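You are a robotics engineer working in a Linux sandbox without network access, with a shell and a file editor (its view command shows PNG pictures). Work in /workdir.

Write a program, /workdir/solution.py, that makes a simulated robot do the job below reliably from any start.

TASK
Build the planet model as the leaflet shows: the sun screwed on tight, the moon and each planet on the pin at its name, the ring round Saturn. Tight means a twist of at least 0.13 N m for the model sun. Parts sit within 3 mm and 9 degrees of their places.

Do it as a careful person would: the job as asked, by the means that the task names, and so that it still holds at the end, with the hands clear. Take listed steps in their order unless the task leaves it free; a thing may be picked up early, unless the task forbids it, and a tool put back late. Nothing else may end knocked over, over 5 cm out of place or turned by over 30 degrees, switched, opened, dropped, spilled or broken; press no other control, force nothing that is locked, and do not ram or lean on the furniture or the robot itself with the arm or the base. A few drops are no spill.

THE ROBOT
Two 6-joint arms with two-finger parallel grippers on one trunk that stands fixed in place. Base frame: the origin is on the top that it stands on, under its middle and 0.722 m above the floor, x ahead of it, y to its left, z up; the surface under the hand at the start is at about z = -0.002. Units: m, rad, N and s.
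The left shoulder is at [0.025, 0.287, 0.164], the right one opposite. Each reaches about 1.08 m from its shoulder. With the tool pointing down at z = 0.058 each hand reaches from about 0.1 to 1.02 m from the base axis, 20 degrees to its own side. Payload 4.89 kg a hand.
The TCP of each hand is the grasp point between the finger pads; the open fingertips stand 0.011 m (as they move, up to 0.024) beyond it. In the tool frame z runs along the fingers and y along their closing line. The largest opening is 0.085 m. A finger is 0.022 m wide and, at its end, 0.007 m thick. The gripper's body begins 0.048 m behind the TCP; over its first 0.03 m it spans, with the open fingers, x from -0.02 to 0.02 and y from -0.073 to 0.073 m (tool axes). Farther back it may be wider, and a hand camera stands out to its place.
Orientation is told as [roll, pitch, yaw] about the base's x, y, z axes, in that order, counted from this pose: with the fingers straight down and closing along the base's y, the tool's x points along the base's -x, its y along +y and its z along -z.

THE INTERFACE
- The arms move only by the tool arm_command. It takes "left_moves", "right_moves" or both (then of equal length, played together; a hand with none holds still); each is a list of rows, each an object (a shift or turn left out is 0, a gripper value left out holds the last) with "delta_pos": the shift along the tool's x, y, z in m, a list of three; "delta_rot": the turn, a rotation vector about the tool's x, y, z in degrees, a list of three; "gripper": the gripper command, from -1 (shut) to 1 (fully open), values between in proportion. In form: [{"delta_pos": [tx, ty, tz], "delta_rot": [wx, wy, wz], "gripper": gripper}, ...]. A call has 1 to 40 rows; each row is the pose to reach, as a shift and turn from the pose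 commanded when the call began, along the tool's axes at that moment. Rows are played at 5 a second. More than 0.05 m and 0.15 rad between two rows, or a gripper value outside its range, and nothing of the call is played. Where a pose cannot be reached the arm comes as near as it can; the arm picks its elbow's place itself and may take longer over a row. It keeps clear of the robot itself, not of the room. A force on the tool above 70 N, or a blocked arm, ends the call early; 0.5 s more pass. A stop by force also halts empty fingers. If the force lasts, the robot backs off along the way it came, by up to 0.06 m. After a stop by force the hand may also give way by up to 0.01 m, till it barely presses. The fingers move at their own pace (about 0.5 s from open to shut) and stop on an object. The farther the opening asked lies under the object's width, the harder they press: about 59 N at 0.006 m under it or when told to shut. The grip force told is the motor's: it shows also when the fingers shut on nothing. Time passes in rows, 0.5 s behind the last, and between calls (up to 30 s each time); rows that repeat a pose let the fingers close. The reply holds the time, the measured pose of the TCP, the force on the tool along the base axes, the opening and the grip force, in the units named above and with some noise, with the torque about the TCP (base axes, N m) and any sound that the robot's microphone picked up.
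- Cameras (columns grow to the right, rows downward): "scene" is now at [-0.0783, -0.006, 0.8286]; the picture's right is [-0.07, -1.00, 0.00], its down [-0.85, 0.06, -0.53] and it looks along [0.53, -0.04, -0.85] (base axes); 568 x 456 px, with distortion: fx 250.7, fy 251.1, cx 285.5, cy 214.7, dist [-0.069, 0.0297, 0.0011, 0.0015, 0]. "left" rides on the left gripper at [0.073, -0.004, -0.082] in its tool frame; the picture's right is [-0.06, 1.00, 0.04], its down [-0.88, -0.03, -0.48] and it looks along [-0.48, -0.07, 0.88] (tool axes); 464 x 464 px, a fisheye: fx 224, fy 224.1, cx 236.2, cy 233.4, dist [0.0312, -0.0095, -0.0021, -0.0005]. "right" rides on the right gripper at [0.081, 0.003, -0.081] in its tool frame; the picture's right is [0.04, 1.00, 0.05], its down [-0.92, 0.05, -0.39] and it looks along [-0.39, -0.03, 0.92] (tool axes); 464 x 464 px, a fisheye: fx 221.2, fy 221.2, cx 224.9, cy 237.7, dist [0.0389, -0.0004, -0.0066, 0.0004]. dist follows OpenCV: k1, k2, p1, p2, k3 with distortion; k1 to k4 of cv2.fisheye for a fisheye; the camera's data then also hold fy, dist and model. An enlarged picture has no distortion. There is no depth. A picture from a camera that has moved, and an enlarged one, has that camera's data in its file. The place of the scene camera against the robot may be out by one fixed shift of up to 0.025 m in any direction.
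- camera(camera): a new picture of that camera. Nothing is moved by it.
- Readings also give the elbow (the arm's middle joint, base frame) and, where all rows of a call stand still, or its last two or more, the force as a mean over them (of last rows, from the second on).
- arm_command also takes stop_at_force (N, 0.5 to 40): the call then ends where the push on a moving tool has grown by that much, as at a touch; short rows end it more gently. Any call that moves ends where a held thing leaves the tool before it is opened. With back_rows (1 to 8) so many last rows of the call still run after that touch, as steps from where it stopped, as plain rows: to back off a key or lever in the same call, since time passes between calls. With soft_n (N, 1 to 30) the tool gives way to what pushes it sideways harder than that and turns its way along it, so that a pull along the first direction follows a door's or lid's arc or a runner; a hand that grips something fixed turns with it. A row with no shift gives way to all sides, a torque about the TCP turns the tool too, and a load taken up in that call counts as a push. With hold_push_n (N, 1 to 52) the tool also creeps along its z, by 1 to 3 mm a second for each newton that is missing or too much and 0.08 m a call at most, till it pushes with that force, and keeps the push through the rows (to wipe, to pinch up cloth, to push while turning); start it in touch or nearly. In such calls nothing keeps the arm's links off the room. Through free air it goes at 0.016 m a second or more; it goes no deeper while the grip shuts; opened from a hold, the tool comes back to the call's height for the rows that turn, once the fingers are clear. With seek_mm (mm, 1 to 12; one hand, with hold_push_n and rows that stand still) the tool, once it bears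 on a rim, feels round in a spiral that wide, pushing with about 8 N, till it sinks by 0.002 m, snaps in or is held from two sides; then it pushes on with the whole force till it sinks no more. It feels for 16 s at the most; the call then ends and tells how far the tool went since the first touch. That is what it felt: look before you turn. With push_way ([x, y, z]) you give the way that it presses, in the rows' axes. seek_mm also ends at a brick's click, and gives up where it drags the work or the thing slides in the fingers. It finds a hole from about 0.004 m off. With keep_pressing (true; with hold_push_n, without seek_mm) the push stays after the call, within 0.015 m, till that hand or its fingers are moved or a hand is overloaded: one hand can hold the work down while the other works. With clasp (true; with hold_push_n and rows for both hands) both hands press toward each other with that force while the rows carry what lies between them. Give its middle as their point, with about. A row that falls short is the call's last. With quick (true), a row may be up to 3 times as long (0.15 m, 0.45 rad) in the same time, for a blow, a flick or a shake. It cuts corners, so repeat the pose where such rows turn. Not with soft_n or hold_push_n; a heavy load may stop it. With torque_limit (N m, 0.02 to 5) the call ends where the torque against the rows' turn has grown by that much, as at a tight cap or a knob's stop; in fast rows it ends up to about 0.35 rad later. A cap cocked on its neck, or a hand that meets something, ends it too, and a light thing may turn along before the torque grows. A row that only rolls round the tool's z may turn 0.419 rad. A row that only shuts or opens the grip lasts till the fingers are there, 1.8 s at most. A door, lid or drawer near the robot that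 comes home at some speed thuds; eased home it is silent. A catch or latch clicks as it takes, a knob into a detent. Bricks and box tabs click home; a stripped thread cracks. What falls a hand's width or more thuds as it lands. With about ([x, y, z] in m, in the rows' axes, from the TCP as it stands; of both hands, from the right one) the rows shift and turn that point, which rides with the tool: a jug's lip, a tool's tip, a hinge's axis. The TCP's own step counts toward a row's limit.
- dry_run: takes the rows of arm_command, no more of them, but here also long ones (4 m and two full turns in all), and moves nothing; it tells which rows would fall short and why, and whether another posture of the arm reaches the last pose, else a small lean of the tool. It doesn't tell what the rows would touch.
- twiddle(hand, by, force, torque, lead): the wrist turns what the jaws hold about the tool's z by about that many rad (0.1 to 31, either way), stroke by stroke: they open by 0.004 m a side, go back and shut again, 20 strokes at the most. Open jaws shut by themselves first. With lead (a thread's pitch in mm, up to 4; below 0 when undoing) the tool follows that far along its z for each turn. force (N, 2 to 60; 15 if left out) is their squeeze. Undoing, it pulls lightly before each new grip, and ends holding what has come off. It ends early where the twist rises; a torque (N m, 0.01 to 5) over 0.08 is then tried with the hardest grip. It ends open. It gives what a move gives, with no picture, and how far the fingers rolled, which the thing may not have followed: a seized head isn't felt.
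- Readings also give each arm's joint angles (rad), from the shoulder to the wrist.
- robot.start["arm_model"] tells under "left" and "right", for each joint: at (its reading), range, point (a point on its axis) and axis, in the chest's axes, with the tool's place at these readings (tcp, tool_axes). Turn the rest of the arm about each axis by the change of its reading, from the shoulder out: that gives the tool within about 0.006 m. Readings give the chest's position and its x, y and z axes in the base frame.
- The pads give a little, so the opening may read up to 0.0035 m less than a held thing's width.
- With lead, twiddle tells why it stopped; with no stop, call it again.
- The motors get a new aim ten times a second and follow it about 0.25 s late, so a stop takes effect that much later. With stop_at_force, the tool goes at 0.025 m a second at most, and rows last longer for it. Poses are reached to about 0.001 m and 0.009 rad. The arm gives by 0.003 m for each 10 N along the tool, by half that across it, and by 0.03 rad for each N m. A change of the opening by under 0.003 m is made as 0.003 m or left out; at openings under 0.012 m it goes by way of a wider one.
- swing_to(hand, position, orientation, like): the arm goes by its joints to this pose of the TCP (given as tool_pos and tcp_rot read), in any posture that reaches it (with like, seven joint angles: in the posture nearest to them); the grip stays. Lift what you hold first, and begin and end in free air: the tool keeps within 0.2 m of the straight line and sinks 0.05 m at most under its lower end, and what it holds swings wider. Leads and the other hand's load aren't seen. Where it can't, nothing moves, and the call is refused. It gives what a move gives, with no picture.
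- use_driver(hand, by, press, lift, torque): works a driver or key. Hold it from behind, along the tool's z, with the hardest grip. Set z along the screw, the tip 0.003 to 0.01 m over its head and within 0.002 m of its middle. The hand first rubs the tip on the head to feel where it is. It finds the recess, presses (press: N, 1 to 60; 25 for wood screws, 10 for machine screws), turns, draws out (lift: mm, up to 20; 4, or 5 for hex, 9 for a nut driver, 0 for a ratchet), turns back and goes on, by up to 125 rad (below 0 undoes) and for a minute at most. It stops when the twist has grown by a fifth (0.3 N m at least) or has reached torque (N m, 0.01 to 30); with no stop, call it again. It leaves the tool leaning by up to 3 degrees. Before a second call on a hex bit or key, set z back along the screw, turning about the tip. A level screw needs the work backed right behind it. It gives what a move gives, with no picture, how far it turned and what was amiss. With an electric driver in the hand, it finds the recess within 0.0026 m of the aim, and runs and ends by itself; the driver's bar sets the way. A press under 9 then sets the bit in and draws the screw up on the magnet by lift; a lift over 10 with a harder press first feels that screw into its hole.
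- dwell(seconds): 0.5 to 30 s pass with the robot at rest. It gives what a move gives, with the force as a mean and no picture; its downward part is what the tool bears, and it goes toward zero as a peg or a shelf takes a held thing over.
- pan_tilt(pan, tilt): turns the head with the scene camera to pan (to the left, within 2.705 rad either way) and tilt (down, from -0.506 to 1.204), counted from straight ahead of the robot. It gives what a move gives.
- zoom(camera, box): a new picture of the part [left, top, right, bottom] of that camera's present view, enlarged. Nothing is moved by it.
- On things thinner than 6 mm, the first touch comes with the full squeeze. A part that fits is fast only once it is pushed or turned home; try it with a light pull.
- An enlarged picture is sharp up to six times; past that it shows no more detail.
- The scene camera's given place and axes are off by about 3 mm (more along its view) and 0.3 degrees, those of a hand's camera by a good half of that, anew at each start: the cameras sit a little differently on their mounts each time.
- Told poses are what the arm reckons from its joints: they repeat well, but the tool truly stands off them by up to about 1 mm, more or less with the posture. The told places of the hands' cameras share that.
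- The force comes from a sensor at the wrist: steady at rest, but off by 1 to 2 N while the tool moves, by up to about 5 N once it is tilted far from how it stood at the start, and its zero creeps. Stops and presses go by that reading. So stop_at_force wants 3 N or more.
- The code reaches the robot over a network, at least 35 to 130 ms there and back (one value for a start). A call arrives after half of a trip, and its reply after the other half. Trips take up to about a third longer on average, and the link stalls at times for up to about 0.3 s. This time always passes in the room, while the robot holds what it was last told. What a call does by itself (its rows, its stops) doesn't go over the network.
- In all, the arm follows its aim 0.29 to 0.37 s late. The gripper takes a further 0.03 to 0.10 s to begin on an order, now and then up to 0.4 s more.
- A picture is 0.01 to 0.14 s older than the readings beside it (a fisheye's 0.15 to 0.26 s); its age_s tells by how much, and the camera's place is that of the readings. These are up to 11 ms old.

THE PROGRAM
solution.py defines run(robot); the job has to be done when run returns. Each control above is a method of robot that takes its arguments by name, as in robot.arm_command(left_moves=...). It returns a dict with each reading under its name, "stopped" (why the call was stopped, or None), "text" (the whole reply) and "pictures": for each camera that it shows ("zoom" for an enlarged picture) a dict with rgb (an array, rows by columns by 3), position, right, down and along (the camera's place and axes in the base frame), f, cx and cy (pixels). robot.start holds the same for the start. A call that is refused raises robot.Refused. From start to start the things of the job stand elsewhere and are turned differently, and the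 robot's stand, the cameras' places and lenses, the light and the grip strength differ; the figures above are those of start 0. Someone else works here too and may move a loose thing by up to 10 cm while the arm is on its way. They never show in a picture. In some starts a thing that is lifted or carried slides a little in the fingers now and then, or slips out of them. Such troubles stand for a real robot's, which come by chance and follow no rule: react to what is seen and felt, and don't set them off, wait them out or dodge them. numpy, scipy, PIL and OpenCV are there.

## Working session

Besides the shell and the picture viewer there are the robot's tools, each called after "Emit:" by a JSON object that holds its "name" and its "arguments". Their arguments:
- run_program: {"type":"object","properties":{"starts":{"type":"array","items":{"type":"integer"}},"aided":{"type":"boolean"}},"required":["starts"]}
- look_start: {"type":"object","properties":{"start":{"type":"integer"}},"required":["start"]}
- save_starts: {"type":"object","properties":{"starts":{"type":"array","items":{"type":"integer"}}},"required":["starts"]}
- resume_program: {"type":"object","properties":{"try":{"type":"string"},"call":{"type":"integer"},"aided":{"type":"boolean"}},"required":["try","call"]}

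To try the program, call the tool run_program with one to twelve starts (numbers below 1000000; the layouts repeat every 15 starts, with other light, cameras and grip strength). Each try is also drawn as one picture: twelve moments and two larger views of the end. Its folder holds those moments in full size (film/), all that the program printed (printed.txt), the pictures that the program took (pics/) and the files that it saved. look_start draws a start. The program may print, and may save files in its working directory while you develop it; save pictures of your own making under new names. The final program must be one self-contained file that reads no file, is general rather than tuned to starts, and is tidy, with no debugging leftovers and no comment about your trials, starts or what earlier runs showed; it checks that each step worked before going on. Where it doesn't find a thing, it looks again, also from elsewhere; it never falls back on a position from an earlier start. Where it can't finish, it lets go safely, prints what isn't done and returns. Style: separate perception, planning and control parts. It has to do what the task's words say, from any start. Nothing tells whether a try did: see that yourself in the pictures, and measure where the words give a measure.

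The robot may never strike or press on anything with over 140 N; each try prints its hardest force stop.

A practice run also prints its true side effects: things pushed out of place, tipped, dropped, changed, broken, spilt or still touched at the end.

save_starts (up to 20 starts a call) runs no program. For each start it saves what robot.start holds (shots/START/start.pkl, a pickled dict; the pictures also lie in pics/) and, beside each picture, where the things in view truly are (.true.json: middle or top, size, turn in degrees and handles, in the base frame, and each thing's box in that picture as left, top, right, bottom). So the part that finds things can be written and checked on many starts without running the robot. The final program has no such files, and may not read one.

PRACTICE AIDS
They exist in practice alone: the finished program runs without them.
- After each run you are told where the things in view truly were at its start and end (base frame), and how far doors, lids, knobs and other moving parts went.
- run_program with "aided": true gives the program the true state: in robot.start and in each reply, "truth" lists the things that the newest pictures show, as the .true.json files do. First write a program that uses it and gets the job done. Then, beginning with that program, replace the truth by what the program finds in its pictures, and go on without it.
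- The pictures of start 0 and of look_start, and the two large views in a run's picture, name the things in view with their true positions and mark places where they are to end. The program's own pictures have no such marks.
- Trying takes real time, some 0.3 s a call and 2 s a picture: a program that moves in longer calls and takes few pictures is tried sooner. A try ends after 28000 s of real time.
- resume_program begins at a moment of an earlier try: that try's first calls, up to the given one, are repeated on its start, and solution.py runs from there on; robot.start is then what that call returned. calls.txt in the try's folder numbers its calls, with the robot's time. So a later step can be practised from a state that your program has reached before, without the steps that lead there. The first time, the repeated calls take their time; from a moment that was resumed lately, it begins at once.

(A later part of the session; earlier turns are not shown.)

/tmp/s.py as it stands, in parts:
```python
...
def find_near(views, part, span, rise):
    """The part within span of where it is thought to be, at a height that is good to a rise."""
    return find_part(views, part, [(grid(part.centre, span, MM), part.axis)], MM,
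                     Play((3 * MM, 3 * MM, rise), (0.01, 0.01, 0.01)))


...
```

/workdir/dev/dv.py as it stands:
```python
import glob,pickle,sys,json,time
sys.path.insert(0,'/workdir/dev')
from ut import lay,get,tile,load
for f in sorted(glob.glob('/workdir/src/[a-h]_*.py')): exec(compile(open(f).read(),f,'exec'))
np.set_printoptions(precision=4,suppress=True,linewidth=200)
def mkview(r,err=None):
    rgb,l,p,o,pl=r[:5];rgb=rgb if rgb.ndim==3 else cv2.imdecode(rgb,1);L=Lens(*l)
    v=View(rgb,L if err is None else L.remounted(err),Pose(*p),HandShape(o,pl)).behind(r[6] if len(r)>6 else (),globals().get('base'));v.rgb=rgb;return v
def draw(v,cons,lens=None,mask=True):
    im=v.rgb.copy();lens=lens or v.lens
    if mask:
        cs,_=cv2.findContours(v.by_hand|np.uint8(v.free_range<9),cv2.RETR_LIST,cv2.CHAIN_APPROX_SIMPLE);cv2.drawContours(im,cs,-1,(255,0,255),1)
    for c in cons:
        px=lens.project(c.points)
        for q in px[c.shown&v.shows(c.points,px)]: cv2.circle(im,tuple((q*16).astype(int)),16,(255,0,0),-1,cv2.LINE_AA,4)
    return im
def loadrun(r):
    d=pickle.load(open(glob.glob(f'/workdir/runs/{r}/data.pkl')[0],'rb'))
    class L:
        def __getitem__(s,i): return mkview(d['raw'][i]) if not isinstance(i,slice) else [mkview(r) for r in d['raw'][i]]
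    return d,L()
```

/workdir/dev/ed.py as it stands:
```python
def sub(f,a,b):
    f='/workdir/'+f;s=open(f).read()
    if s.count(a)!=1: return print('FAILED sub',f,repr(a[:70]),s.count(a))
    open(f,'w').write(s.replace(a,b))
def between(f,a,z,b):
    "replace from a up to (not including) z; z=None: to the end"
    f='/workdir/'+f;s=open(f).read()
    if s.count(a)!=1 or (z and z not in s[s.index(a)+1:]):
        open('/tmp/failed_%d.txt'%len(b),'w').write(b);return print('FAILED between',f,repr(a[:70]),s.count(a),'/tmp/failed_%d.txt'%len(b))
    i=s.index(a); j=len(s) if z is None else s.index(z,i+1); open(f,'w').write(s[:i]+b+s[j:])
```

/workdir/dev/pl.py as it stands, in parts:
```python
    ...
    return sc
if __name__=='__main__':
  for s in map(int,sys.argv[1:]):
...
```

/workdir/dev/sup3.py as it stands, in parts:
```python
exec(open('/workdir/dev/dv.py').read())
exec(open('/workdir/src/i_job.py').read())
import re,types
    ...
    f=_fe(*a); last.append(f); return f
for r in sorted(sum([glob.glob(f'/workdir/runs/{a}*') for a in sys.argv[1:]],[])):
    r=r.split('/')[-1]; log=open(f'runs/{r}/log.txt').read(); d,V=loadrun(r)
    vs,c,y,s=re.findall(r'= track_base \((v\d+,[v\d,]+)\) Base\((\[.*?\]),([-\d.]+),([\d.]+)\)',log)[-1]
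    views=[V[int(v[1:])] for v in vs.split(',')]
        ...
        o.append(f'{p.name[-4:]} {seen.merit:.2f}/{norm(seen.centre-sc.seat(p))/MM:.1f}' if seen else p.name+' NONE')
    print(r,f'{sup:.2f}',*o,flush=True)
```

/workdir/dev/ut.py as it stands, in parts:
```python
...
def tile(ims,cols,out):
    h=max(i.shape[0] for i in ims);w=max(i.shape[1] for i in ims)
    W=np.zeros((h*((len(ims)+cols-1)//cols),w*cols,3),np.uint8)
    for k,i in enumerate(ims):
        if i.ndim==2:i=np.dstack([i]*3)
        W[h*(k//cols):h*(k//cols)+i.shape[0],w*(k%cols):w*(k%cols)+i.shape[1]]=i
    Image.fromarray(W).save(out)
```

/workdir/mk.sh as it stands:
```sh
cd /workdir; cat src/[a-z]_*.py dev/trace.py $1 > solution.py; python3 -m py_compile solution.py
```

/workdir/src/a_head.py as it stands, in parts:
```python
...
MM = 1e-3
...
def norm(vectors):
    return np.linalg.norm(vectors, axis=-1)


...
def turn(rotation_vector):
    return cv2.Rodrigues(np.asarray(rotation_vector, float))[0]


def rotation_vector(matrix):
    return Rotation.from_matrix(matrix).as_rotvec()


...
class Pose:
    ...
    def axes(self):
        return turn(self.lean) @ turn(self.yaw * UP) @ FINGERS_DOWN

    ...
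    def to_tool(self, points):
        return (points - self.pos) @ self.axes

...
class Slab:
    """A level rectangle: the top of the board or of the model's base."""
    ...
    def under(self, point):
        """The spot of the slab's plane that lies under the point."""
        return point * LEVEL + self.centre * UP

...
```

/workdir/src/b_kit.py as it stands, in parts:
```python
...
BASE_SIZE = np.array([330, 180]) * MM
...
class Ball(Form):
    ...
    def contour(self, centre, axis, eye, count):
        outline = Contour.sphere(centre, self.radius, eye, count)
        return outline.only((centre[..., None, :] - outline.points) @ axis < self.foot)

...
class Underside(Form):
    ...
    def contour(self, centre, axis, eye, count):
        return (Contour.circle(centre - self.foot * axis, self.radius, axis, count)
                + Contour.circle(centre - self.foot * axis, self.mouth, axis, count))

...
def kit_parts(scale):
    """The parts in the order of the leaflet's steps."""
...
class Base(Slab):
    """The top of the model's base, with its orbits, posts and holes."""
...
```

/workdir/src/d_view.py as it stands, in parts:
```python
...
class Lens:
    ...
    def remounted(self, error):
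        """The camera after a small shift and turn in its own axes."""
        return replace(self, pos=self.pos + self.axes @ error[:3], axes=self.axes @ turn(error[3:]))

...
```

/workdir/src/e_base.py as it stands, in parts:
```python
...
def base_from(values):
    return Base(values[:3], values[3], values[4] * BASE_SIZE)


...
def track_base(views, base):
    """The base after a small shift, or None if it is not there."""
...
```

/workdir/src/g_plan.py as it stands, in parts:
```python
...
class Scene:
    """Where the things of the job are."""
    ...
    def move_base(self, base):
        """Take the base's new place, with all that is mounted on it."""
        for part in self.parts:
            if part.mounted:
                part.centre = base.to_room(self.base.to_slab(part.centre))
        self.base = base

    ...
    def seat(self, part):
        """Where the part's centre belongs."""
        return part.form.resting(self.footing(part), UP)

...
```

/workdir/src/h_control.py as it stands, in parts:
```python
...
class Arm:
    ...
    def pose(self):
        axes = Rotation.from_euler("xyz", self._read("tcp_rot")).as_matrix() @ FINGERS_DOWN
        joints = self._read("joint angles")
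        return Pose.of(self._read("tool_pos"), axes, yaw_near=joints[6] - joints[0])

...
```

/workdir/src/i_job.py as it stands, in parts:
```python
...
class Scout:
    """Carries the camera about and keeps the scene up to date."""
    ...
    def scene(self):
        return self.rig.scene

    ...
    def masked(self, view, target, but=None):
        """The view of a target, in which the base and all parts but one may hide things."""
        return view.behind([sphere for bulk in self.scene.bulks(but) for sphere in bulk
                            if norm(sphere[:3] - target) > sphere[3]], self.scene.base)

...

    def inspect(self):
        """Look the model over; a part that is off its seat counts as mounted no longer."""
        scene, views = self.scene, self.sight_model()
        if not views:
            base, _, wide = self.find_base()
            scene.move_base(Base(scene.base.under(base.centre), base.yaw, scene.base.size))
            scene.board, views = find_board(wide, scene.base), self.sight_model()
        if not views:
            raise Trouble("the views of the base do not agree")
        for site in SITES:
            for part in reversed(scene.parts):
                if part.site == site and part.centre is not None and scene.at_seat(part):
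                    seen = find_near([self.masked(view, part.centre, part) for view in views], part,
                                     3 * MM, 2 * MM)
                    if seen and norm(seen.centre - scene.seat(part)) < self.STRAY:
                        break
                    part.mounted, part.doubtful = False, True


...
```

```bash
cd /workdir; for r in runs/041* runs/028*; do echo $r $(grep -m1 "= calibrate" $r/log.txt | sed -E 's/.*-> //'); done; ls dev; grep -E "find_racked|find_near|find_held|track_base" runs/041_start202/log.txt | cut -c1-170 | head -50
```

```text
runs/041_start200 (Base([474.6, -176.3, 18.4],126.10,0.9342),[0.5, -0.1, -0.3, -1.5, 1.8, 0.0]) (3.8s)
runs/041_start201 (Base([437.7, -104.0, 24.7],140.44,0.9252),[2.2, 0.8, -2.0, 1.6, 0.4, -4.0]) (3.7s)
runs/041_start202 (Base([479.3, -154.0, 18.4],129.14,0.9345),[0.6, -0.8, -0.8, -5.9, -0.5, -0.7]) (3.8s)
runs/041_start203 (Base([442.9, -102.3, 20.7],132.33,0.9648),[1.5, 1.2, -2.1, 1.8, -0.6, -1.4]) (3.9s)
runs/041_start204 (Base([419.8, -85.5, 26.9],135.42,0.9499),[0.7, -1.4, 0.6, -1.5, -1.7, -1.6]) (4.3s)
runs/041_start205 (Base([372.2, -49.9, 27.6],138.87,0.9756),[-1.1, -0.0, -0.7, 3.7, 2.3, 1.6]) (3.6s)
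runs/041_start206 (Base([447.3, -106.2, 21.4],131.90,0.9314),[-0.8, 0.5, 0.7, -5.1, -0.4, -1.2]) (3.3s)
runs/041_start207 (Base([431.1, -155.1, 19.6],127.00,0.9674),[1.0, -0.2, -0.4, -2.0, 0.4, -1.9]) (3.6s)
runs/028_start67 (Base([479.4, -154.6, 18.0],129.10,0.9400),[0.4, -1.0, 0.4, -2.4, -2.0, -1.8]) (3.8s)
runs/028_start68 (Base([443.3, -102.9, 21.5],132.19,0.9682),[0.3, -0.4, -0.3, -4.0, 1.1, -1.9]) (3.8s)
runs/028_start69 (Base([420.0, -85.5, 26.9],135.38,0.9506),[-0.3, -1.6, -2.1, 0.2, 0.4, -0.3]) (4.0s)
runs/028_start70 (Base([372.2, -50.4, 28.5],139.09,0.9761),[2.0, 0.1, 0.2, -0.7, 1.1, -1.7]) (3.8s)
runs/028_start71 (Base([447.3, -106.6, 21.1],132.13,0.9343),[-1.0, 0.2, 0.4, -1.1, 3.2, -0.3]) (3.4s)
runs/028_start72 (Base([431.1, -154.9, 20.3],127.02,0.9654),[0.6, -0.6, -1.4, 0.3, 2.3, -1.3]) (4.2s)
runs/028_start73 (Base([426.0, -51.8, 22.2],139.58,0.9969),[-0.5, -1.2, 0.0, -2.3, 0.7, -0.1]) (3.8s)
runs/028_start74 (Base([429.2, -120.7, 18.2],131.69,0.9632),[2.0, -1.2, -1.3, -0.6, -0.4, -4.7]) (4.1s)
chk.py
dv.py
e1.py
e2.py
e3.py
e4.py
e5.py
e6.py
e7.py
e8.py
e9.py
ed.py
ex.py
held.py
hue.py
hue2.py
kit1.py
lib0.py
mc.py
pl.py
reach.py
sf.py
sum.sh
sup.py
sup2.py
sup3.py
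sv.py
t1.py
t2.py
t3.py
t4.py
t5.py
trace.py
ut.py
x_balls.py
x_drop.py
x_fault.py
x_lost.py
x_park.py
    = find_racked (v8,v9,v10,v11,v12,v13) the rod of Jupiter .. -> Seen([601.9, -393.9, 63.1],[-0.009, 0.001, 1.0],0.94) (5.1s)
    = find_racked (v8,v9,v10,v11,v12,v13) the rod of Saturn .. -> Seen([271.5, 14.9, 63.3],[-0.002, -0.002, 1.0],0.85) (4.9s)
    = find_racked (v8,v9,v10,v11,v12,v13) sun .. -> Seen([671.1, -433.8, 22.1],[0.0, 0.0, 1.0],0.70) (2.9s)
    = find_racked (v8,v9,v10,v11,v12,v13) Jupiter .. -> Seen([378.6, 97.2, 25.9],[0.0, 0.0, 1.0],0.59) (2.7s)
    = find_racked (v8,v9,v10,v11,v12,v13) the rod of Uranus .. -> Seen([301.1, -21.0, 38.3],[-0.001, 0.007, 1.0],0.85) (5.2s)
    = find_racked (v8,v9,v10,v11,v12,v13) the rod of Neptune .. -> Seen([572.6, -357.5, 38.0],[0.006, 0.003, 1.0],0.80) (4.9s)
    = find_racked (v8,v9,v10,v11,v12,v13) Saturn .. -> Seen([701.1, -301.0, 22.7],[0.003, -0.003, 1.0],0.68) (7.7s)
    = find_racked (v8,v9,v10,v11,v12,v13) the ring .. -> Seen([351.6, 34.5, 9.9],[0.0, 0.005, 1.0],0.95) (4.9s)
    = find_racked (v8,v9,v10,v11,v12,v13) Uranus .. -> Seen([340.8, 143.9, 19.3],[0.0, 0.0, 1.0],0.75) (2.7s)
    = find_racked (v8,v9,v10,v11,v12,v13) Neptune .. -> Seen([621.6, -299.6, 19.0],[0.0, 0.0, 1.0],0.76) (1.2s)
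    = find_racked (v8,v9,v10,v11,v12,v13) Earth .. -> Seen([414.9, 53.1, 17.4],[0.0, 0.0, 1.0],0.62) (2.6s)
    = find_racked (v8,v9,v10,v11,v12,v13) Venus .. -> Seen([654.2, -339.6, 16.8],[0.0, 0.0, 1.0],0.89) (2.6s)
    = find_racked (v8,v9,v10,v11,v12,v13) Mars .. -> Seen([736.9, -344.8, 15.2],[0.0, 0.0, 1.0],0.70) (2.1s)
    = find_racked (v8,v9,v10,v11,v12,v13) Mercury .. -> Seen([299.7, 98.5, 13.8],[0.0, 0.0, 1.0],0.76) (1.2s)
    = find_racked (v8,v9,v10,v11,v12,v13) moon .. -> Seen([668.8, -261.8, 11.9],[0.0, 0.0, 1.0],0.69) (1.2s)
      = find_near (v14) sun 0.008 0 -> Seen([671.0, -437.2, 22.1],[0.0, 0.0, 1.0],0.92) (0.1s)
      = find_held v15 sun -> None (0.1s)
      = track_base (v16) Base([479.3, -154.0, 18.4],129.14,0.9345) -> Base([479.2, -155.3, 18.4],129.17,0.9345) (0.3s)
      = track_base (v17) Base([479.2, -155.3, 18.4],129.17,0.9345) -> Base([479.6, -154.4, 18.4],129.21,0.9345) (0.3s)
      = find_near (v18) sun 0.008 0 -> Seen([551.9, -243.9, 57.6],[0.0, 0.0, 1.0],0.92) (0.1s)
      = find_near (v19) Mercury 0.008 0 -> Seen([299.4, 98.8, 13.8],[0.0, 0.0, 1.0],0.92) (0.1s)
      = find_held v20 Mercury -> Seen([556.4, -182.0, 92.0],[0.007, 0.003, 1.0],0.69) (0.1s)
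      = track_base (v21) Base([479.6, -154.4, 18.4],129.21,0.9345) -> Base([480.2, -155.6, 18.4],129.14,0.9345) (0.3s)
      = track_base (v22) Base([480.2, -155.6, 18.4],129.14,0.9345) -> Base([480.5, -155.7, 18.4],129.05,0.9345) (0.3s)
      = find_near (v23) Mercury 0.008 0 -> Seen([557.6, -183.8, 42.4],[0.0, 0.0, 1.0],0.92) (0.1s)
      = find_near (v24) Venus 0.008 0 -> Seen([653.3, -340.9, 16.8],[0.0, 0.0, 1.0],0.92) (0.1s)
      = find_held v25 Venus -> Seen([477.0, -222.4, 95.9],[0.0, 0.002, 1.0],0.89) (0.1s)
      = track_base (v26) Base([480.5, -155.7, 18.4],129.05,0.9345) -> Base([479.3, -155.3, 18.4],129.20,0.9345) (0.3s)
      = track_base (v27) Base([479.3, -155.3, 18.4],129.20,0.9345) -> Base([479.8, -155.1, 18.4],128.96,0.9345) (0.2s)
      = find_near (v28) Venus 0.008 0 -> Seen([475.8, -222.2, 45.5],[0.0, 0.0, 1.0],0.92) (0.1s)
      = find_near (v29) Earth 0.008 0 -> Seen([414.8, 53.0, 17.4],[0.0, 0.0, 1.0],0.92) (0.1s)
      = find_held v30 Earth -> Seen([514.0, -152.2, 96.0],[-0.003, -0.002, 1.0],0.86) (0.1s)
      = track_base (v31) Base([479.8, -155.1, 18.4],128.96,0.9345) -> Base([480.1, -155.4, 18.4],129.11,0.9345) (0.3s)
      = track_base (v32) Base([480.1, -155.4, 18.4],129.11,0.9345) -> Base([480.3, -155.7, 18.4],129.09,0.9345) (0.3s)
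      = find_near (v33) Earth 0.008 0 -> Seen([514.8, -153.6, 46.3],[0.0, 0.0, 1.0],0.92) (0.1s)
      = find_near (v34) moon 0.008 0 -> Seen([668.1, -262.0, 11.9],[0.0, 0.0, 1.0],0.92) (0.1s)
      = find_held v35 moon -> Seen([525.2, -110.4, 91.6],[0.002, 0.002, 1.0],0.84) (0.1s)
      = track_base (v36) Base([480.3, -155.7, 18.4],129.09,0.9345) -> Base([480.3, -155.0, 18.4],129.19,0.9345) (0.2s)
      = track_base (v37) Base([480.3, -155.0, 18.4],129.19,0.9345) -> Base([480.3, -155.2, 18.4],129.21,0.9345) (0.2s)
      = find_near (v38) moon 0.008 0 -> Seen([524.8, -109.4, 40.6],[0.0, 0.0, 1.0],0.92) (0.1s)
      = find_near (v39) Mars 0.008 0 -> Seen([736.4, -346.2, 15.2],[0.0, 0.0, 1.0],0.92) (0.1s)
      = find_held v40 Mars -> Seen([445.9, -178.5, 92.3],[-0.001, 0.001, 1.0],0.88) (0.1s)
      = track_base (v41) Base([480.3, -155.2, 18.4],129.21,0.9345) -> Base([480.5, -155.4, 18.4],129.18,0.9345) (0.2s)
      = track_base (v42) Base([480.5, -155.4, 18.4],129.18,0.9345) -> Base([480.8, -155.7, 18.4],129.24,0.9345) (0.3s)
      = find_near (v43) Mars 0.008 0 -> Seen([446.5, -180.3, 43.9],[0.0, 0.0, 1.0],0.92) (0.1s)
      = find_near (v44) the rod of Jupiter 0.008 0 -> Seen([600.7, -395.4, 63.1],[-0.005, -0.005, 1.0],0.92) (0.2s)
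      = find_held v45 the rod of Jupiter -> Seen([483.8, -101.6, 115.5],[0.002, -0.005, 1.0],0.90) (0.3s)
      = track_base (v46) Base([480.8, -155.7, 18.4],129.24,0.9345) -> Base([480.2, -154.8, 18.4],129.36,0.9345) (0.3s)
      = track_base (v47) Base([480.2, -154.8, 18.4],129.36,0.9345) -> Base([480.6, -154.9, 18.4],129.25,0.9345) (0.3s)
      = find_near (v48) the rod of Jupiter 0.008 0 -> Seen([484.0, -100.4, 65.1],[-0.008, -0.0, 1.0],0.96) (0.2s)
```

```bash
cd /workdir; cat > dev/cal.py <<'EOF'
exec(open('/workdir/dev/dv.py').read())
exec(open('/workdir/src/i_job.py').read())
import re,types
def undo(L,e):
    ax=L.axes@turn(e[3:]).T; return replace(L,pos=L.pos-ax@e[:3],axes=ax)
def lensof(L,e):
    L=L.remounted(e[:6]); return replace(L,focus=L.focus*(1+e[6]))
def cal(views,base,sp,reaches=(7,5,3,2,1,1)):
    def model(values, view): return lensof(view.lens,values[5:]), base_from(values).contour(view.lens.pos)
    fit = fit_edges(views, model, [*base.centre, base.yaw, base.scale, *np.zeros(7)],[0.01, 0.01, 0.01, 0.05, 0.05, *sp],np.array(reaches) * MM)
    return base_from(fit.values), fit.values[5:], fit.support
_fe=fit_edges; last=[]
def fit_edges(*a):
    f=_fe(*a); last.append(f); return f
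SP={'now':[*[0.6*MM]*3,*[0.002]*3,0],'loose':[*[1.5*MM]*3,*[0.004]*3,0],'free':[*[5*MM]*3,*[0.02]*3,0],'foc':[*[1.5*MM]*3,*[0.004]*3,0.01]}
def B(c,y,s): return Base(np.array(eval(c))*MM,np.radians(float(y)),float(s)*BASE_SIZE)
if __name__=='__main__':
 for r in sorted(sum([glob.glob(f'/workdir/runs/{a}*') for a in sys.argv[1:]],[])):
    r=r.split('/')[-1]; log=open(f'runs/{r}/log.txt').read(); d,V=loadrun(r)
    vs0,*b0=re.findall(r'= calibrate \((v\d+,[v\d,]+)\) Base\((\[.*?\]),([-\d.]+),([\d.]+)\)',log)[-1]
    vs,*b1=re.findall(r'= track_base \((v\d+,[v\d,]+)\) Base\((\[.*?\]),([-\d.]+),([\d.]+)\)',log)[-1]
    cv=[V[int(v[1:])] for v in vs0.split(',')]
    for k,sp in SP.items():
        bc,e,s0=cal(cv,B(*b0),sp)
        views=[V[int(v[1:])] for v in vs.split(',')]
        for v in views: v.lens=lensof(undo(v.lens,d['err']),e); v.free_range[:]=np.inf
        b=B(*b1); b=Base(bc.under(b.centre),b.yaw,bc.size)
        sc=Scene(b,Slab(*d['board']),kit_parts(b.scale))
        for p in sc.parts: p.centre=sc.seat(p); p.mounted=True
        S=Scout(types.SimpleNamespace(eye=None,reach=None,scene=sc))
        b=track_base([S.masked(v,b.centre) for v in views],b); sup=last[-1].support; sc.move_base(b)
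        o=[]
        for p in sc.parts:
            if 'r' in p.name[:5] and 'the' in p.name or p.name=='Saturn': continue
            seen=find_near([S.masked(v,p.centre,p) for v in views],p,3*MM,2*MM); o.append((seen.centre-sc.seat(p))/MM)
        print(r,k.ljust(5),f'{s0:.3f} z{bc.centre[2]/MM:.1f} s{bc.scale:.4f}',(e/MM).round(1),f'{sup:.2f}',np.mean(o,0).round(1),norm(np.array(o)).max().round(1),flush=True)
EOF
python3 dev/cal.py 041_start20[0234] > /tmp/a.txt & python3 dev/cal.py 028_start6[789] 028_start70 > /tmp/b.txt; wait; cat /tmp/a.txt /tmp/b.txt
```

```text
041_start200 now   0.867 z18.4 s0.9342 [ 0.5 -0.1 -0.3 -1.5  1.8  0.   0. ] 0.85 [-0.2 -0.3 -1.1] 1.6
041_start200 loose 0.869 z18.4 s0.9344 [ 0.5 -0.1 -0.3 -1.6  2.  -0.2  0. ] 0.85 [-0.2 -0.3 -1.1] 1.6
041_start200 free  0.869 z18.4 s0.9344 [ 0.5 -0.1 -0.3 -1.6  2.  -0.4  0. ] 0.85 [-0.2 -0.3 -1.1] 1.6
041_start200 foc   0.872 z18.4 s0.9354 [ 0.5 -0.2 -0.1 -2.1  1.9 -0.4 -2.3] 0.84 [-0.2 -0.3 -1.1] 1.7
041_start202 now   0.832 z18.4 s0.9345 [ 0.6 -0.8 -0.8 -5.9 -0.5 -0.8  0. ] 0.74 [ 0.3 -0.1  2.9] 3.7
041_start202 loose 0.831 z18.4 s0.9377 [ 0.7 -1.  -1.6 -6.7 -1.3  0.1  0. ] 0.72 [ 0.3 -0.   2.7] 3.5
041_start202 free  0.832 z18.4 s0.9388 [ 0.8 -1.  -1.8 -6.9 -2.   1.2  0. ] 0.70 [0.3 0.  2.6] 3.4
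041_start202 foc   0.840 z18.2 s0.9315 [ 0.4 -0.7 -1.9 -4.9  0.3 -2.6  9.5] 0.67 [0.3 0.2 3.1] 3.8
041_start203 now   0.871 z20.7 s0.9648 [ 1.5  1.2 -2.1  1.8 -0.6 -1.4  0. ] 0.90 [ 0.3 -0.2  1.3] 1.9
041_start203 loose 0.869 z20.8 s0.9675 [ 1.7  1.3 -2.8  1.7 -1.3 -0.3  0. ] 0.90 [ 0.3 -0.2  1.2] 1.7
041_start203 free  0.865 z20.8 s0.9683 [ 1.7  1.3 -3.   1.7 -1.8  0.5  0. ] 0.90 [ 0.3 -0.2  1.1] 1.7
041_start203 foc   0.867 z20.8 s0.9685 [ 1.6  1.2 -2.7  1.4 -1.1 -0.6 -1.8] 0.90 [ 0.3 -0.2  1.1] 1.7
041_start204 now   0.867 z26.9 s0.9498 [ 0.7 -1.4  0.6 -1.5 -1.7 -1.6  0. ] 0.88 [ 0.3 -0.3  1.5] 2.3
041_start204 loose 0.862 z26.9 s0.9496 [ 0.8 -1.4  0.7 -1.7 -1.7 -1.9  0. ] 0.88 [ 0.3 -0.3  1.5] 2.3
041_start204 free  0.863 z26.9 s0.9498 [ 0.7 -1.5  0.7 -1.8 -1.6 -2.3  0. ] 0.88 [ 0.3 -0.3  1.4] 2.3
041_start204 foc   0.857 z26.8 s0.9484 [ 0.7 -1.4  0.5 -1.3 -1.7 -2.   2.3] 0.88 [ 0.3 -0.3  1.5] 2.3
028_start67 now   0.867 z18.0 s0.9400 [ 0.4 -1.   0.4 -2.4 -2.1 -1.7  0. ] 0.90 [ 0.3 -0.   0.7] 1.1
028_start67 loose 0.865 z18.0 s0.9398 [ 0.3 -1.1  0.5 -2.6 -1.9 -2.   0. ] 0.90 [ 0.3 -0.   0.8] 1.1
028_start67 free  0.867 z18.0 s0.9398 [ 0.3 -1.1  0.5 -2.6 -1.9 -2.1  0. ] 0.90 [ 0.3 -0.   0.7] 1.1
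028_start67 foc   0.865 z18.0 s0.9397 [ 0.4 -1.1  0.4 -2.5 -2.  -1.9  0.4] 0.90 [ 0.3 -0.   0.8] 1.2
028_start68 now   0.871 z21.5 s0.9682 [ 0.3 -0.4 -0.3 -4.   1.  -1.9  0. ] 0.91 [ 0.3 -0.1  1. ] 1.5
028_start68 loose 0.874 z21.5 s0.9688 [ 0.1 -0.4 -0.4 -4.4  1.8 -3.5  0. ] 0.91 [ 0.3 -0.1  1. ] 1.6
028_start68 free  0.874 z21.4 s0.9689 [ 0.  -0.5 -0.4 -4.6  2.5 -4.8  0. ] 0.90 [ 0.3 -0.1  1. ] 1.6
028_start68 foc   0.872 z21.5 s0.9694 [ 0.1 -0.5 -0.3 -4.7  1.8 -3.5 -1. ] 0.91 [ 0.3 -0.1  0.9] 1.6
028_start69 now   0.860 z26.9 s0.9506 [-0.3 -1.6 -2.1  0.2  0.4 -0.3  0. ] 0.88 [ 0.2 -0.3  0.4] 1.4
028_start69 loose 0.858 z26.9 s0.9530 [-0.3 -1.7 -2.6 -0.3  0.2 -0.5  0. ] 0.89 [ 0.2 -0.3  0.3] 1.2
028_start69 free  0.858 z26.9 s0.9535 [-0.3 -1.7 -2.7 -0.4  0.2 -0.6  0. ] 0.89 [ 0.2 -0.3  0.2] 1.2
028_start69 foc   0.858 z26.9 s0.9529 [-0.3 -1.7 -2.6 -0.3  0.2 -0.5  0.2] 0.89 [ 0.2 -0.3  0.3] 1.2
028_start70 now   0.870 z28.5 s0.9761 [ 2.   0.1  0.2 -0.7  1.1 -1.7  0. ] 0.91 [ 0.2 -0.3  1. ] 1.7
028_start70 loose 0.870 z28.5 s0.9760 [ 2.   0.1  0.2 -0.7  0.9 -1.7  0. ] 0.90 [ 0.2 -0.4  1. ] 1.7
028_start70 free  0.870 z28.5 s0.9761 [ 2.   0.1  0.2 -0.8  1.1 -2.1  0. ] 0.91 [ 0.2 -0.3  1. ] 1.7
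028_start70 foc   0.868 z28.5 s0.9764 [ 2.   0.1  0.3 -0.9  1.1 -2.  -0.7] 0.91 [ 0.2 -0.4  1. ] 1.7
```

```bash
cd /workdir; cat > dev/cal2.py <<'EOF'
__name__='x'
exec(open('/workdir/dev/cal.py').read())
for r in sorted(sum([glob.glob(f'/workdir/runs/{a}*') for a in sys.argv[1:]],[])):
    r=r.split('/')[-1]; log=open(f'runs/{r}/log.txt').read(); d,V=loadrun(r)
    vs0,*b0=re.findall(r'= calibrate \((v\d+,[v\d,]+)\) Base\((\[.*?\]),([-\d.]+),([\d.]+)\)',log)[-1]
    cv=[V[int(v[1:])] for v in vs0.split(',')]
    bc,e,s0=cal(cv,B(*b0),SP['loose']); print(r,s0)
    ims=[]
    for v in cv:
        L=lensof(v.lens,e)
        f=fit_edges([v],lambda x,view:(L,base_from(x).contour(L.pos)),[*bc.centre,bc.yaw,bc.scale],[.005,.005,.005,.02,0],np.array([2,1,1])*MM)
        f0=fit_edges([v],lambda x,view:(L,base_from(x).contour(L.pos)),[*bc.centre,bc.yaw,bc.scale],[0]*5,np.array([1])*MM)
        print('  ',((f.values-[*bc.centre,bc.yaw,bc.scale])/MM).round(2),f'{f0.support:.2f} {f.support:.2f}',f.count,round(L.focus),(v.pose.to_tool(v.lens.pos)/MM).round(2),(rotation_vector(v.pose.axes.T@v.lens.axes)).round(4))
        ims.append(draw(v,[bc.contour(L.pos)],L))
    if '202' in r: tile(ims,3,'/tmp/t.png')
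EOF
python3 dev/cal2.py 041_start202 041_start204 028_start67; head -30 runs/041_start202/log.txt | cut -c1-150
```

```text
028_start67 0.8647222222222222
   [ 0.08  0.06  0.08 -0.73  0.  ] 0.90 0.90 755 335 [ 81.03   0.2  -80.66] [-0.4022 -0.3711  1.5884]
   [-0.06  0.04 -0.1  -0.25  0.  ] 0.84 0.86 715 358 [ 81.18   0.42 -80.67] [-0.4004 -0.3723  1.5884]
   [ 0.06  0.12  0.12 -1.83  0.  ] 0.86 0.83 711 357 [ 81.36  -0.1  -80.75] [-0.404  -0.3716  1.5895]
   [-0.06 -0.09  0.11  1.53  0.  ] 0.85 0.85 492 438 [ 81.17   0.22 -80.63] [-0.4035 -0.3744  1.5896]
   [-0.13  0.08 -0.21  1.5   0.  ] 0.85 0.87 519 438 [ 81.08   0.06 -80.34] [-0.4022 -0.3729  1.5874]
   [ 0.06  0.06 -0.02 -0.34  0.  ] 0.89 0.89 442 434 [ 81.12   0.15 -80.73] [-0.4015 -0.3706  1.5887]
041_start202 0.8311546840958606
   [ 0.12  0.12  0.34 -0.49  0.  ] 0.92 0.91 795 353 [ 78.06   0.53 -85.21] [-0.2739 -0.3379  1.4959]
   [-0.56  0.27  0.01 -1.21  0.  ] 0.79 0.82 681 371 [ 77.8    0.37 -85.08] [-0.2744 -0.338   1.4941]
   [ 0.22  0.15 -0.13 -0.65  0.  ] 0.80 0.83 718 370 [ 77.86   0.16 -85.57] [-0.2743 -0.3389  1.4946]
   [-0.3  -0.26  0.59  1.13  0.  ] 0.81 0.83 506 432 [ 78.02   0.04 -85.5 ] [-0.2741 -0.3398  1.4934]
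   [ 0.04 -0.16  0.39  2.47  0.  ] 0.78 0.80 532 432 [ 78.2    0.14 -85.2 ] [-0.2724 -0.3395  1.4937]
   [-0.13 -0.31 -0.16 -1.24  0.  ] 0.87 0.89 438 432 [ 77.74   0.5  -85.15] [-0.2743 -0.3375  1.4952]
041_start204 0.8617113223854796
   [ 0.09  0.13  0.26 -0.54  0.  ] 0.90 0.90 796 357 [ 77.25   2.65 -82.9 ] [-0.2983 -0.327   1.5621]
   [ 0.01 -0.11 -0.03  0.31  0.  ] 0.82 0.85 703 373 [ 76.96   2.95 -82.92] [-0.2959 -0.3289  1.5601]
   [ 0.08  0.16  0.2  -1.8   0.  ] 0.87 0.83 698 372 [ 77.04   2.94 -82.71] [-0.2984 -0.3286  1.5629]
   [ 0.14 -0.06 -0.15  0.72  0.  ] 0.83 0.83 414 434 [ 77.     2.62 -82.88] [-0.2985 -0.329   1.5616]
   [-0.15 -0.11  0.05  1.82  0.  ] 0.88 0.87 439 434 [ 77.1    2.98 -83.  ] [-0.2972 -0.3293  1.5609]
   [ 0.04  0.23 -0.32 -2.29  0.  ] 0.87 0.88 423 434 [ 77.15   2.76 -82.77] [-0.2971 -0.3272  1.5621]
#3 1.4 arm_c 2 [411.0, -237.4, 359.6] F [-0.8, 0.1, 0.8] w 85.2 T -0.03
#4 2.8 arm_c 3 [536.1, 163.8, 360.3] F [0.3, -1.1, 0.3] w 85.2 T 0.01
#5 6.8 arm_c 16 [320.6, -109.9, 820.3] F [-4.7, 4.4, -0.1] w 85.2 T -0.93
> explore
  > find_base
    #6 11.0 arm_c 17 [450.2, -49.9, 329.9] F [0.4, -0.5, 0.4] w 85.2 T 0.01
    #7 12.1 dwell [450.1, -49.7, 330.0] F [0.4, -0.6, 0.4] w 85.2 T 0.0
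    = spot_base (v0) [450.0, -50.0, 0.0] -> Base([480.7, -147.8, 20.0],128.00,0.9700) (0.3s)
    #9 13.9 arm_c 3 [480.7, -147.9, 269.2] F [0.7, -0.6, 0.4] w 85.2 T 0.01
    #10 15.0 dwell [480.6, -147.9, 270.4] F [0.7, -0.6, 0.4] w 85.2 T 0.02
    = recognise_base (v1) Base([480.7, -147.8, 20.0],128.00,0.9700) -> Base([479.6, -153.1, 16.8],129.07,0.9376) (0.4s)
    #12 16.7 dwell [480.7, -147.9, 270.4] F [0.6, -0.2, 0.2] w 85.2 T 0.02
  < find_base (Base([479.6, -153.1, 16.8],129.07,0.9376),(v1),(v0,v2))
  #14 20.2 arm_c 13 [533.9, -172.6, 136.7] F [0.5, -1.0, -1.0] w 85.2 T -0.05
  #15 21.4 dwell [534.0, -172.5, 136.6] F [0.1, -0.8, -0.8] w 85.2 T -0.05
  #17 27.1 arm_c 24 [464.3, -97.8, 137.2] F [1.0, 0.4, 0.7] w 85.2 T -0.03
  #18 28.2 dwell [464.2, -97.9, 137.0] F [1.4, 0.4, 0.6] w 85.2 T -0.06
  #20 31.6 arm_c 12 [479.3, -152.9, 96.4] F [0.4, -0.4, 1.1] w 85.2 T 0.01
  #21 32.7 dwell [479.3, -152.8, 96.8] F [0.7, 0.1, 1.0] w 85.2 T 0.0
  #23 37.0 arm_c 17 [479.3, -153.3, 96.4] F [1.0, 0.4, 0.5] w 85.2 T 0.0
  #24 38.1 dwell [479.4, -153.2, 96.5] F [0.9, 0.3, 0.6] w 85.2 T 0.0
  #26 45.7 arm_c 33 [479.3, -153.1, 96.5] F [-0.1, 0.1, 0.6] w 85.2 T 0.0
  #27 46.8 dwell [479.4, -153.1, 96.6] F [-0.3, -0.1, 0.5] w 85.2 T 0.0
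  = calibrate (v1,v3,v4,v5,v6,v7) Base([479.6, -153.1, 16.8],129.07,0.9376) -> (Base([479.3, -154.0, 18.4],129.14,0.9345),[0.6, -0.8, -0.8, -5.9, -0.5
  = find_board (v0,v2) Base([479.3, -154.0, 18.4],129.14,0.9345) -> Slab([500.7, -136.0, -0.3],130.00) (0.4s)
  > survey
    #29 57.2 arm_c 26 [599.7, -270.6, 170.2] F [0.3, -0.4, 0.5] w 85.2 T 0.0
    #30 58.4 dwell [599.6, -270.6, 170.4] F [0.1, -0.3, 0.6] w 85.2 T 0.0
    #32 63.7 arm_c 22 [599.6, -270.5, 169.8] F [-0.4, 0.3, 1.0] w 85.2 T 0.01
    #33 64.8 dwell [599.6, -270.5, 169.9] F [-0.5, 0.0, 1.0] w 85.2 T 0.0
```

View /tmp/t.png

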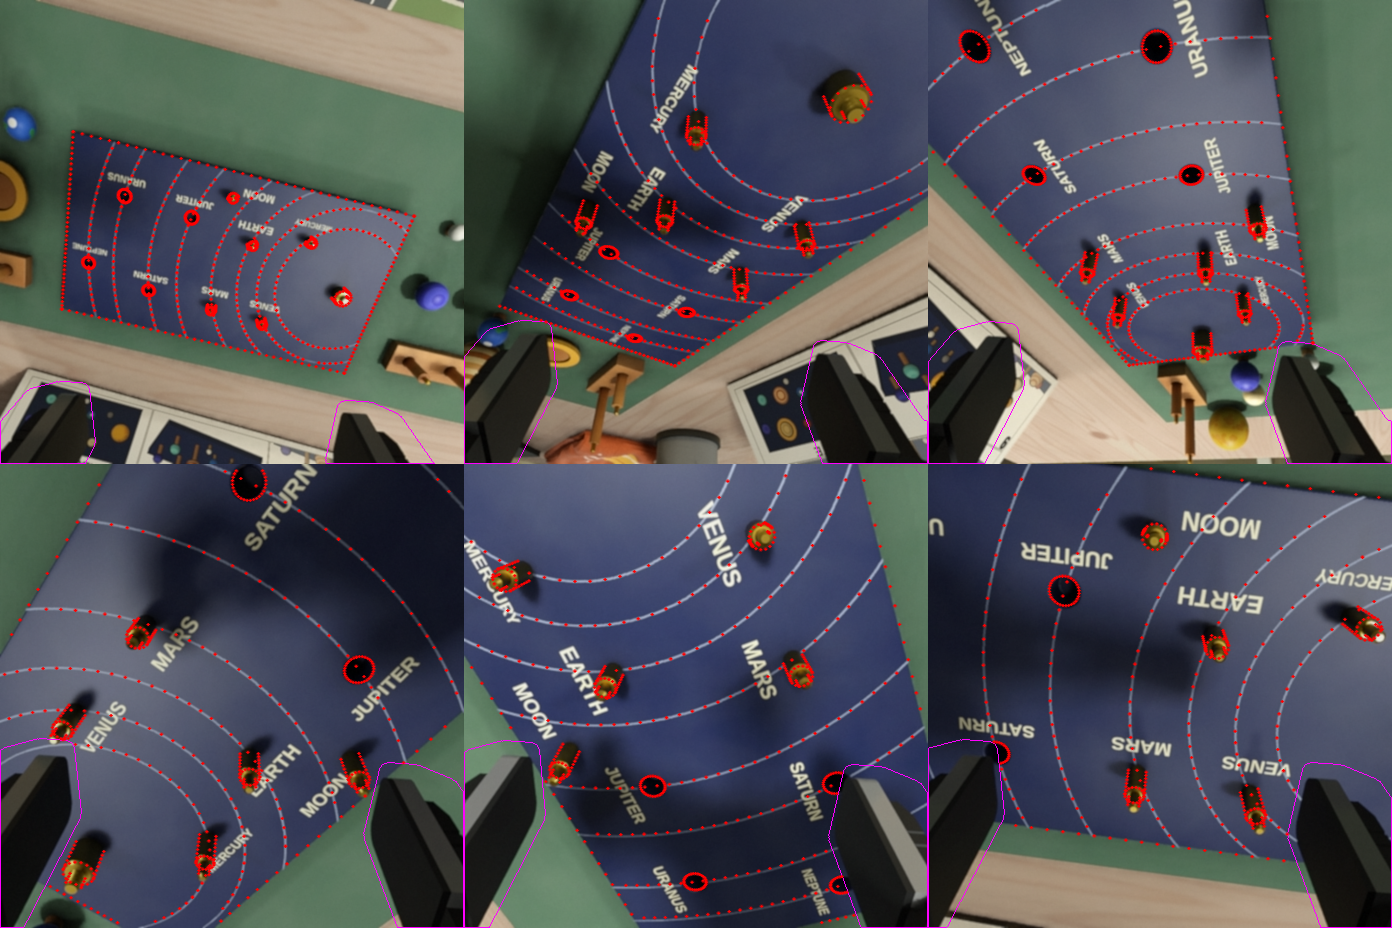

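```bash
cd /workdir; cat dev/x_lost.py; cat > /tmp/e.py <<'EOF'
exec(open('dev/ed.py').read())
f='src/i_job.py'
between(f,'''                    seen = find_near([self.masked''','''                    part.mounted, part.doubtful = False, True''','''                    if self.seems_seated(views, part):
                        break
''')
sub(f,'''    def inspect(self):''','''    def seems_seated(self, views, part):
        """Whether views from afar, which tell heights poorly, show the part on its seat."""
        views = [self.masked(view, part.centre, part) for view in views]
        seen = find_near(views, part, 3 * MM, 2 * MM)
        return seen and norm((seen.centre - self.scene.seat(part)) * (1, 1, 0.5)) < self.STRAY

    def inspect(self):''')
EOF
python3 /tmp/e.py
cat > dev/x_shift.py <<'EOF'


def experiment(st, robot):
    sight = Scout.sight_base; todo = ['Earth', 'Uranus']
    def sb(self, part):
        if part.name in todo and self.rig.hold is (None if part.name == 'Uranus' else self.rig.hold):
            todo.remove(part.name); b = self.scene.base
            self.scene.move_base(Base(b.centre + (0.025, 0.015, 0), b.yaw + 0.1, b.size)); print('FAULT shift', part.name); st['P']('FAULT shift')
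        return sight(self, part)
    Scout.sight_base = sb
EOF
sh mk.sh dev/x_shift.py
```

```text
def experiment(st, robot):
    def build(self):
        ghost = self.scene.parts[2]; ghost.colour = (255, 0, 255)
        try: self.scout.search(ghost)
        except Trouble as e: print(e)
        b = self.scene.board
        side = np.sign(b.to_slab(np.array([0., -0.3, 0]))[1])
        for x in (-0.4, -0.15, 0.15, 0.4):
            self.scout.examine(ghost, Sighting(b.to_room([x, side * 0.19, 0.003]), UP, 1))
        self.scout.inspect()
        self.rig.idle_arm.go(self.rig.WATCHING.moved(0.2 * UP)); self.rig.idle_arm.go(self.rig.PARKED)
    Builder.build = build
```

Emit:
{"name": "run_program", "arguments": {"starts": [202,88], "aided": true}}

```text
start 202: the program ran to its end; ended at 1350 s after 677 calls; force stops 0; side effects: none; picture: runs/042_start202/film.png
truly, at the start (base frame, m): model mercury middle [0.299, 0.097, 0.013], turned 66.0 degrees; model venus middle [0.654, -0.341, 0.016], turned 154.0 degrees; model earth middle [0.415, 0.052, 0.017], turned 81.0 degrees; model moon middle [0.669, -0.262, 0.012], turned -2.0 degrees; model mars middle [0.737, -0.346, 0.015], turned 119.0 degrees; long rod middle [0.602, -0.395, 0.041], turned -29.0 degrees; model jupiter middle [0.379, 0.096, 0.026], turned -93.0 degrees; long rod middle [0.27, 0.013, 0.041], turned -3.0 degrees; model saturn middle [0.702, -0.302, 0.022], turned 129.0 degrees; planet ring middle [0.351, 0.032, 0.008], turned 108.0 degrees; short rod middle [0.3, -0.023, 0.028], turned -12.0 degrees; model uranus middle [0.341, 0.143, 0.019], turned 129.0 degrees; short rod middle [0.572, -0.359, 0.028], turned 177.0 degrees; model neptune middle [0.622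, -0.301, 0.019], turned -34.0 degrees; model sun middle [0.671, -0.436, 0.023], turned -60.0 degrees; leaflet middle [0.252, -0.343, 0.123], turned 125.0 degrees
truly, at the end (base frame, m): model mercury middle [0.559, -0.184, 0.042], turned 21.0 degrees; model venus middle [0.478, -0.222, 0.045], turned 154.0 degrees; model earth middle [0.516, -0.153, 0.046], turned -163.0 degrees; model moon middle [0.527, -0.109, 0.041], turned -31.0 degrees; model mars middle [0.447, -0.18, 0.044], turned 119.0 degrees; long rod middle [0.486, -0.101, 0.043], turned -8.0 degrees; model jupiter middle [0.486, -0.1, 0.095], turned -93.0 degrees; long rod middle [0.406, -0.129, 0.043], turned -3.0 degrees; model saturn middle [0.406, -0.129, 0.091], turned 129.0 degrees; planet ring middle [0.406, -0.128, 0.09], turned 107.0 degrees; short rod middle [0.45, -0.048, 0.03], turned -11.0 degrees; model uranus middle [0.45, -0.048, 0.062], turned 113.0 degrees; short rod middle [0.378, -0.071, 0.03], turned 173.0 degrees; model neptune middle [0.378, -0.071, 0.062], turned -35.0 degrees; model sun middle [0.554, -0.246, 0.059], turned 113.0 degrees; planet model base middle [0.482, -0.156, 0.021], turned 129.0 degrees
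FAULT shift Earth
Trouble: the base was not seen where it had been.
Trouble: the arm did not get to its goal (stopped in row 22 (left hand): the held thing left the tool; the commanded pose is now the measured one).
FAULT shift Uranus
Trouble: the base was not seen where it had been.
The planet model is built.

start 88: the program ran to its end; ended at 1992 s after 824 calls; force stops 0; side effects: none; picture: runs/042_start88/film.png
truly, at the start (base frame, m): model mercury middle [0.189, 0.176, 0.017], turned -118.0 degrees; model venus middle [0.318, 0.151, 0.021], turned 175.0 degrees; model earth middle [0.645, -0.212, 0.022], turned 0.0 degrees; model moon middle [0.645, -0.127, 0.016], turned -87.0 degrees; model mars middle [0.733, -0.201, 0.019], turned 112.0 degrees; long rod middle [0.563, -0.247, 0.047], turned -53.0 degrees; model jupiter middle [0.273, 0.19, 0.031], turned -34.0 degrees; long rod middle [0.213, 0.05, 0.047], turned 0.0 degrees; model saturn middle [0.687, -0.162, 0.027], turned 140.0 degrees; planet ring middle [0.258, 0.118, 0.012], turned 130.0 degrees; short rod middle [0.175, 0.083, 0.033], turned -172.0 degrees; model uranus middle [0.603, -0.176, 0.023], turned -133.0 degrees; short rod middle [0.601, -0.279, 0.033], turned 73.0 degrees; model neptune middle [0.223, 0.232, 0.023], turned -101.0 degrees; model sun middle [0.672, -0.267, 0.027], turned -142.0 degrees; planet model base middle [0.427, -0.052, 0.025], turned 140.0 degrees
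truly, at the end (base frame, m): model mercury middle [0.514, -0.068, 0.048], turned -156.0 degrees; model venus middle [0.437, -0.125, 0.051], turned 175.0 degrees; model earth middle [0.463, -0.044, 0.052], turned 130.0 degrees; model moon middle [0.466, 0.003, 0.047], turned -126.0 degrees; model mars middle [0.396, -0.086, 0.05], turned 112.0 degrees; long rod middle [0.345, -0.04, 0.049], turned -54.0 degrees; model jupiter middle [0.421, 0.004, 0.104], turned -34.0 degrees; long rod middle [0.421, 0.004, 0.049], turned 1.0 degrees; model saturn middle [0.346, -0.037, 0.1], turned 139.0 degrees; planet ring middle [0.346, -0.037, 0.099], turned 129.0 degrees; short rod middle [0.303, 0.014, 0.035], turned -172.0 degrees; model uranus middle [0.373, 0.052, 0.069], turned -132.0 degrees; short rod middle [0.373, 0.052, 0.035], turned 73.0 degrees; model neptune middle [0.303, 0.015, 0.069], turned -102.0 degrees; model sun middle [0.521, -0.133, 0.065], turned -142.0 degrees; planet model base middle [0.429, -0.054, 0.025], turned 140.0 degrees
FAULT shift Earth
Trouble: the base was not seen where it had been.
FAULT shift Uranus
Trouble: the base was not seen where it had been.
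Trouble: the ring does not sit in its place.
Trouble: the rod of Saturn is nowhere to be seen.
Not mounted: the rod of Saturn, Saturn, the ring.
```

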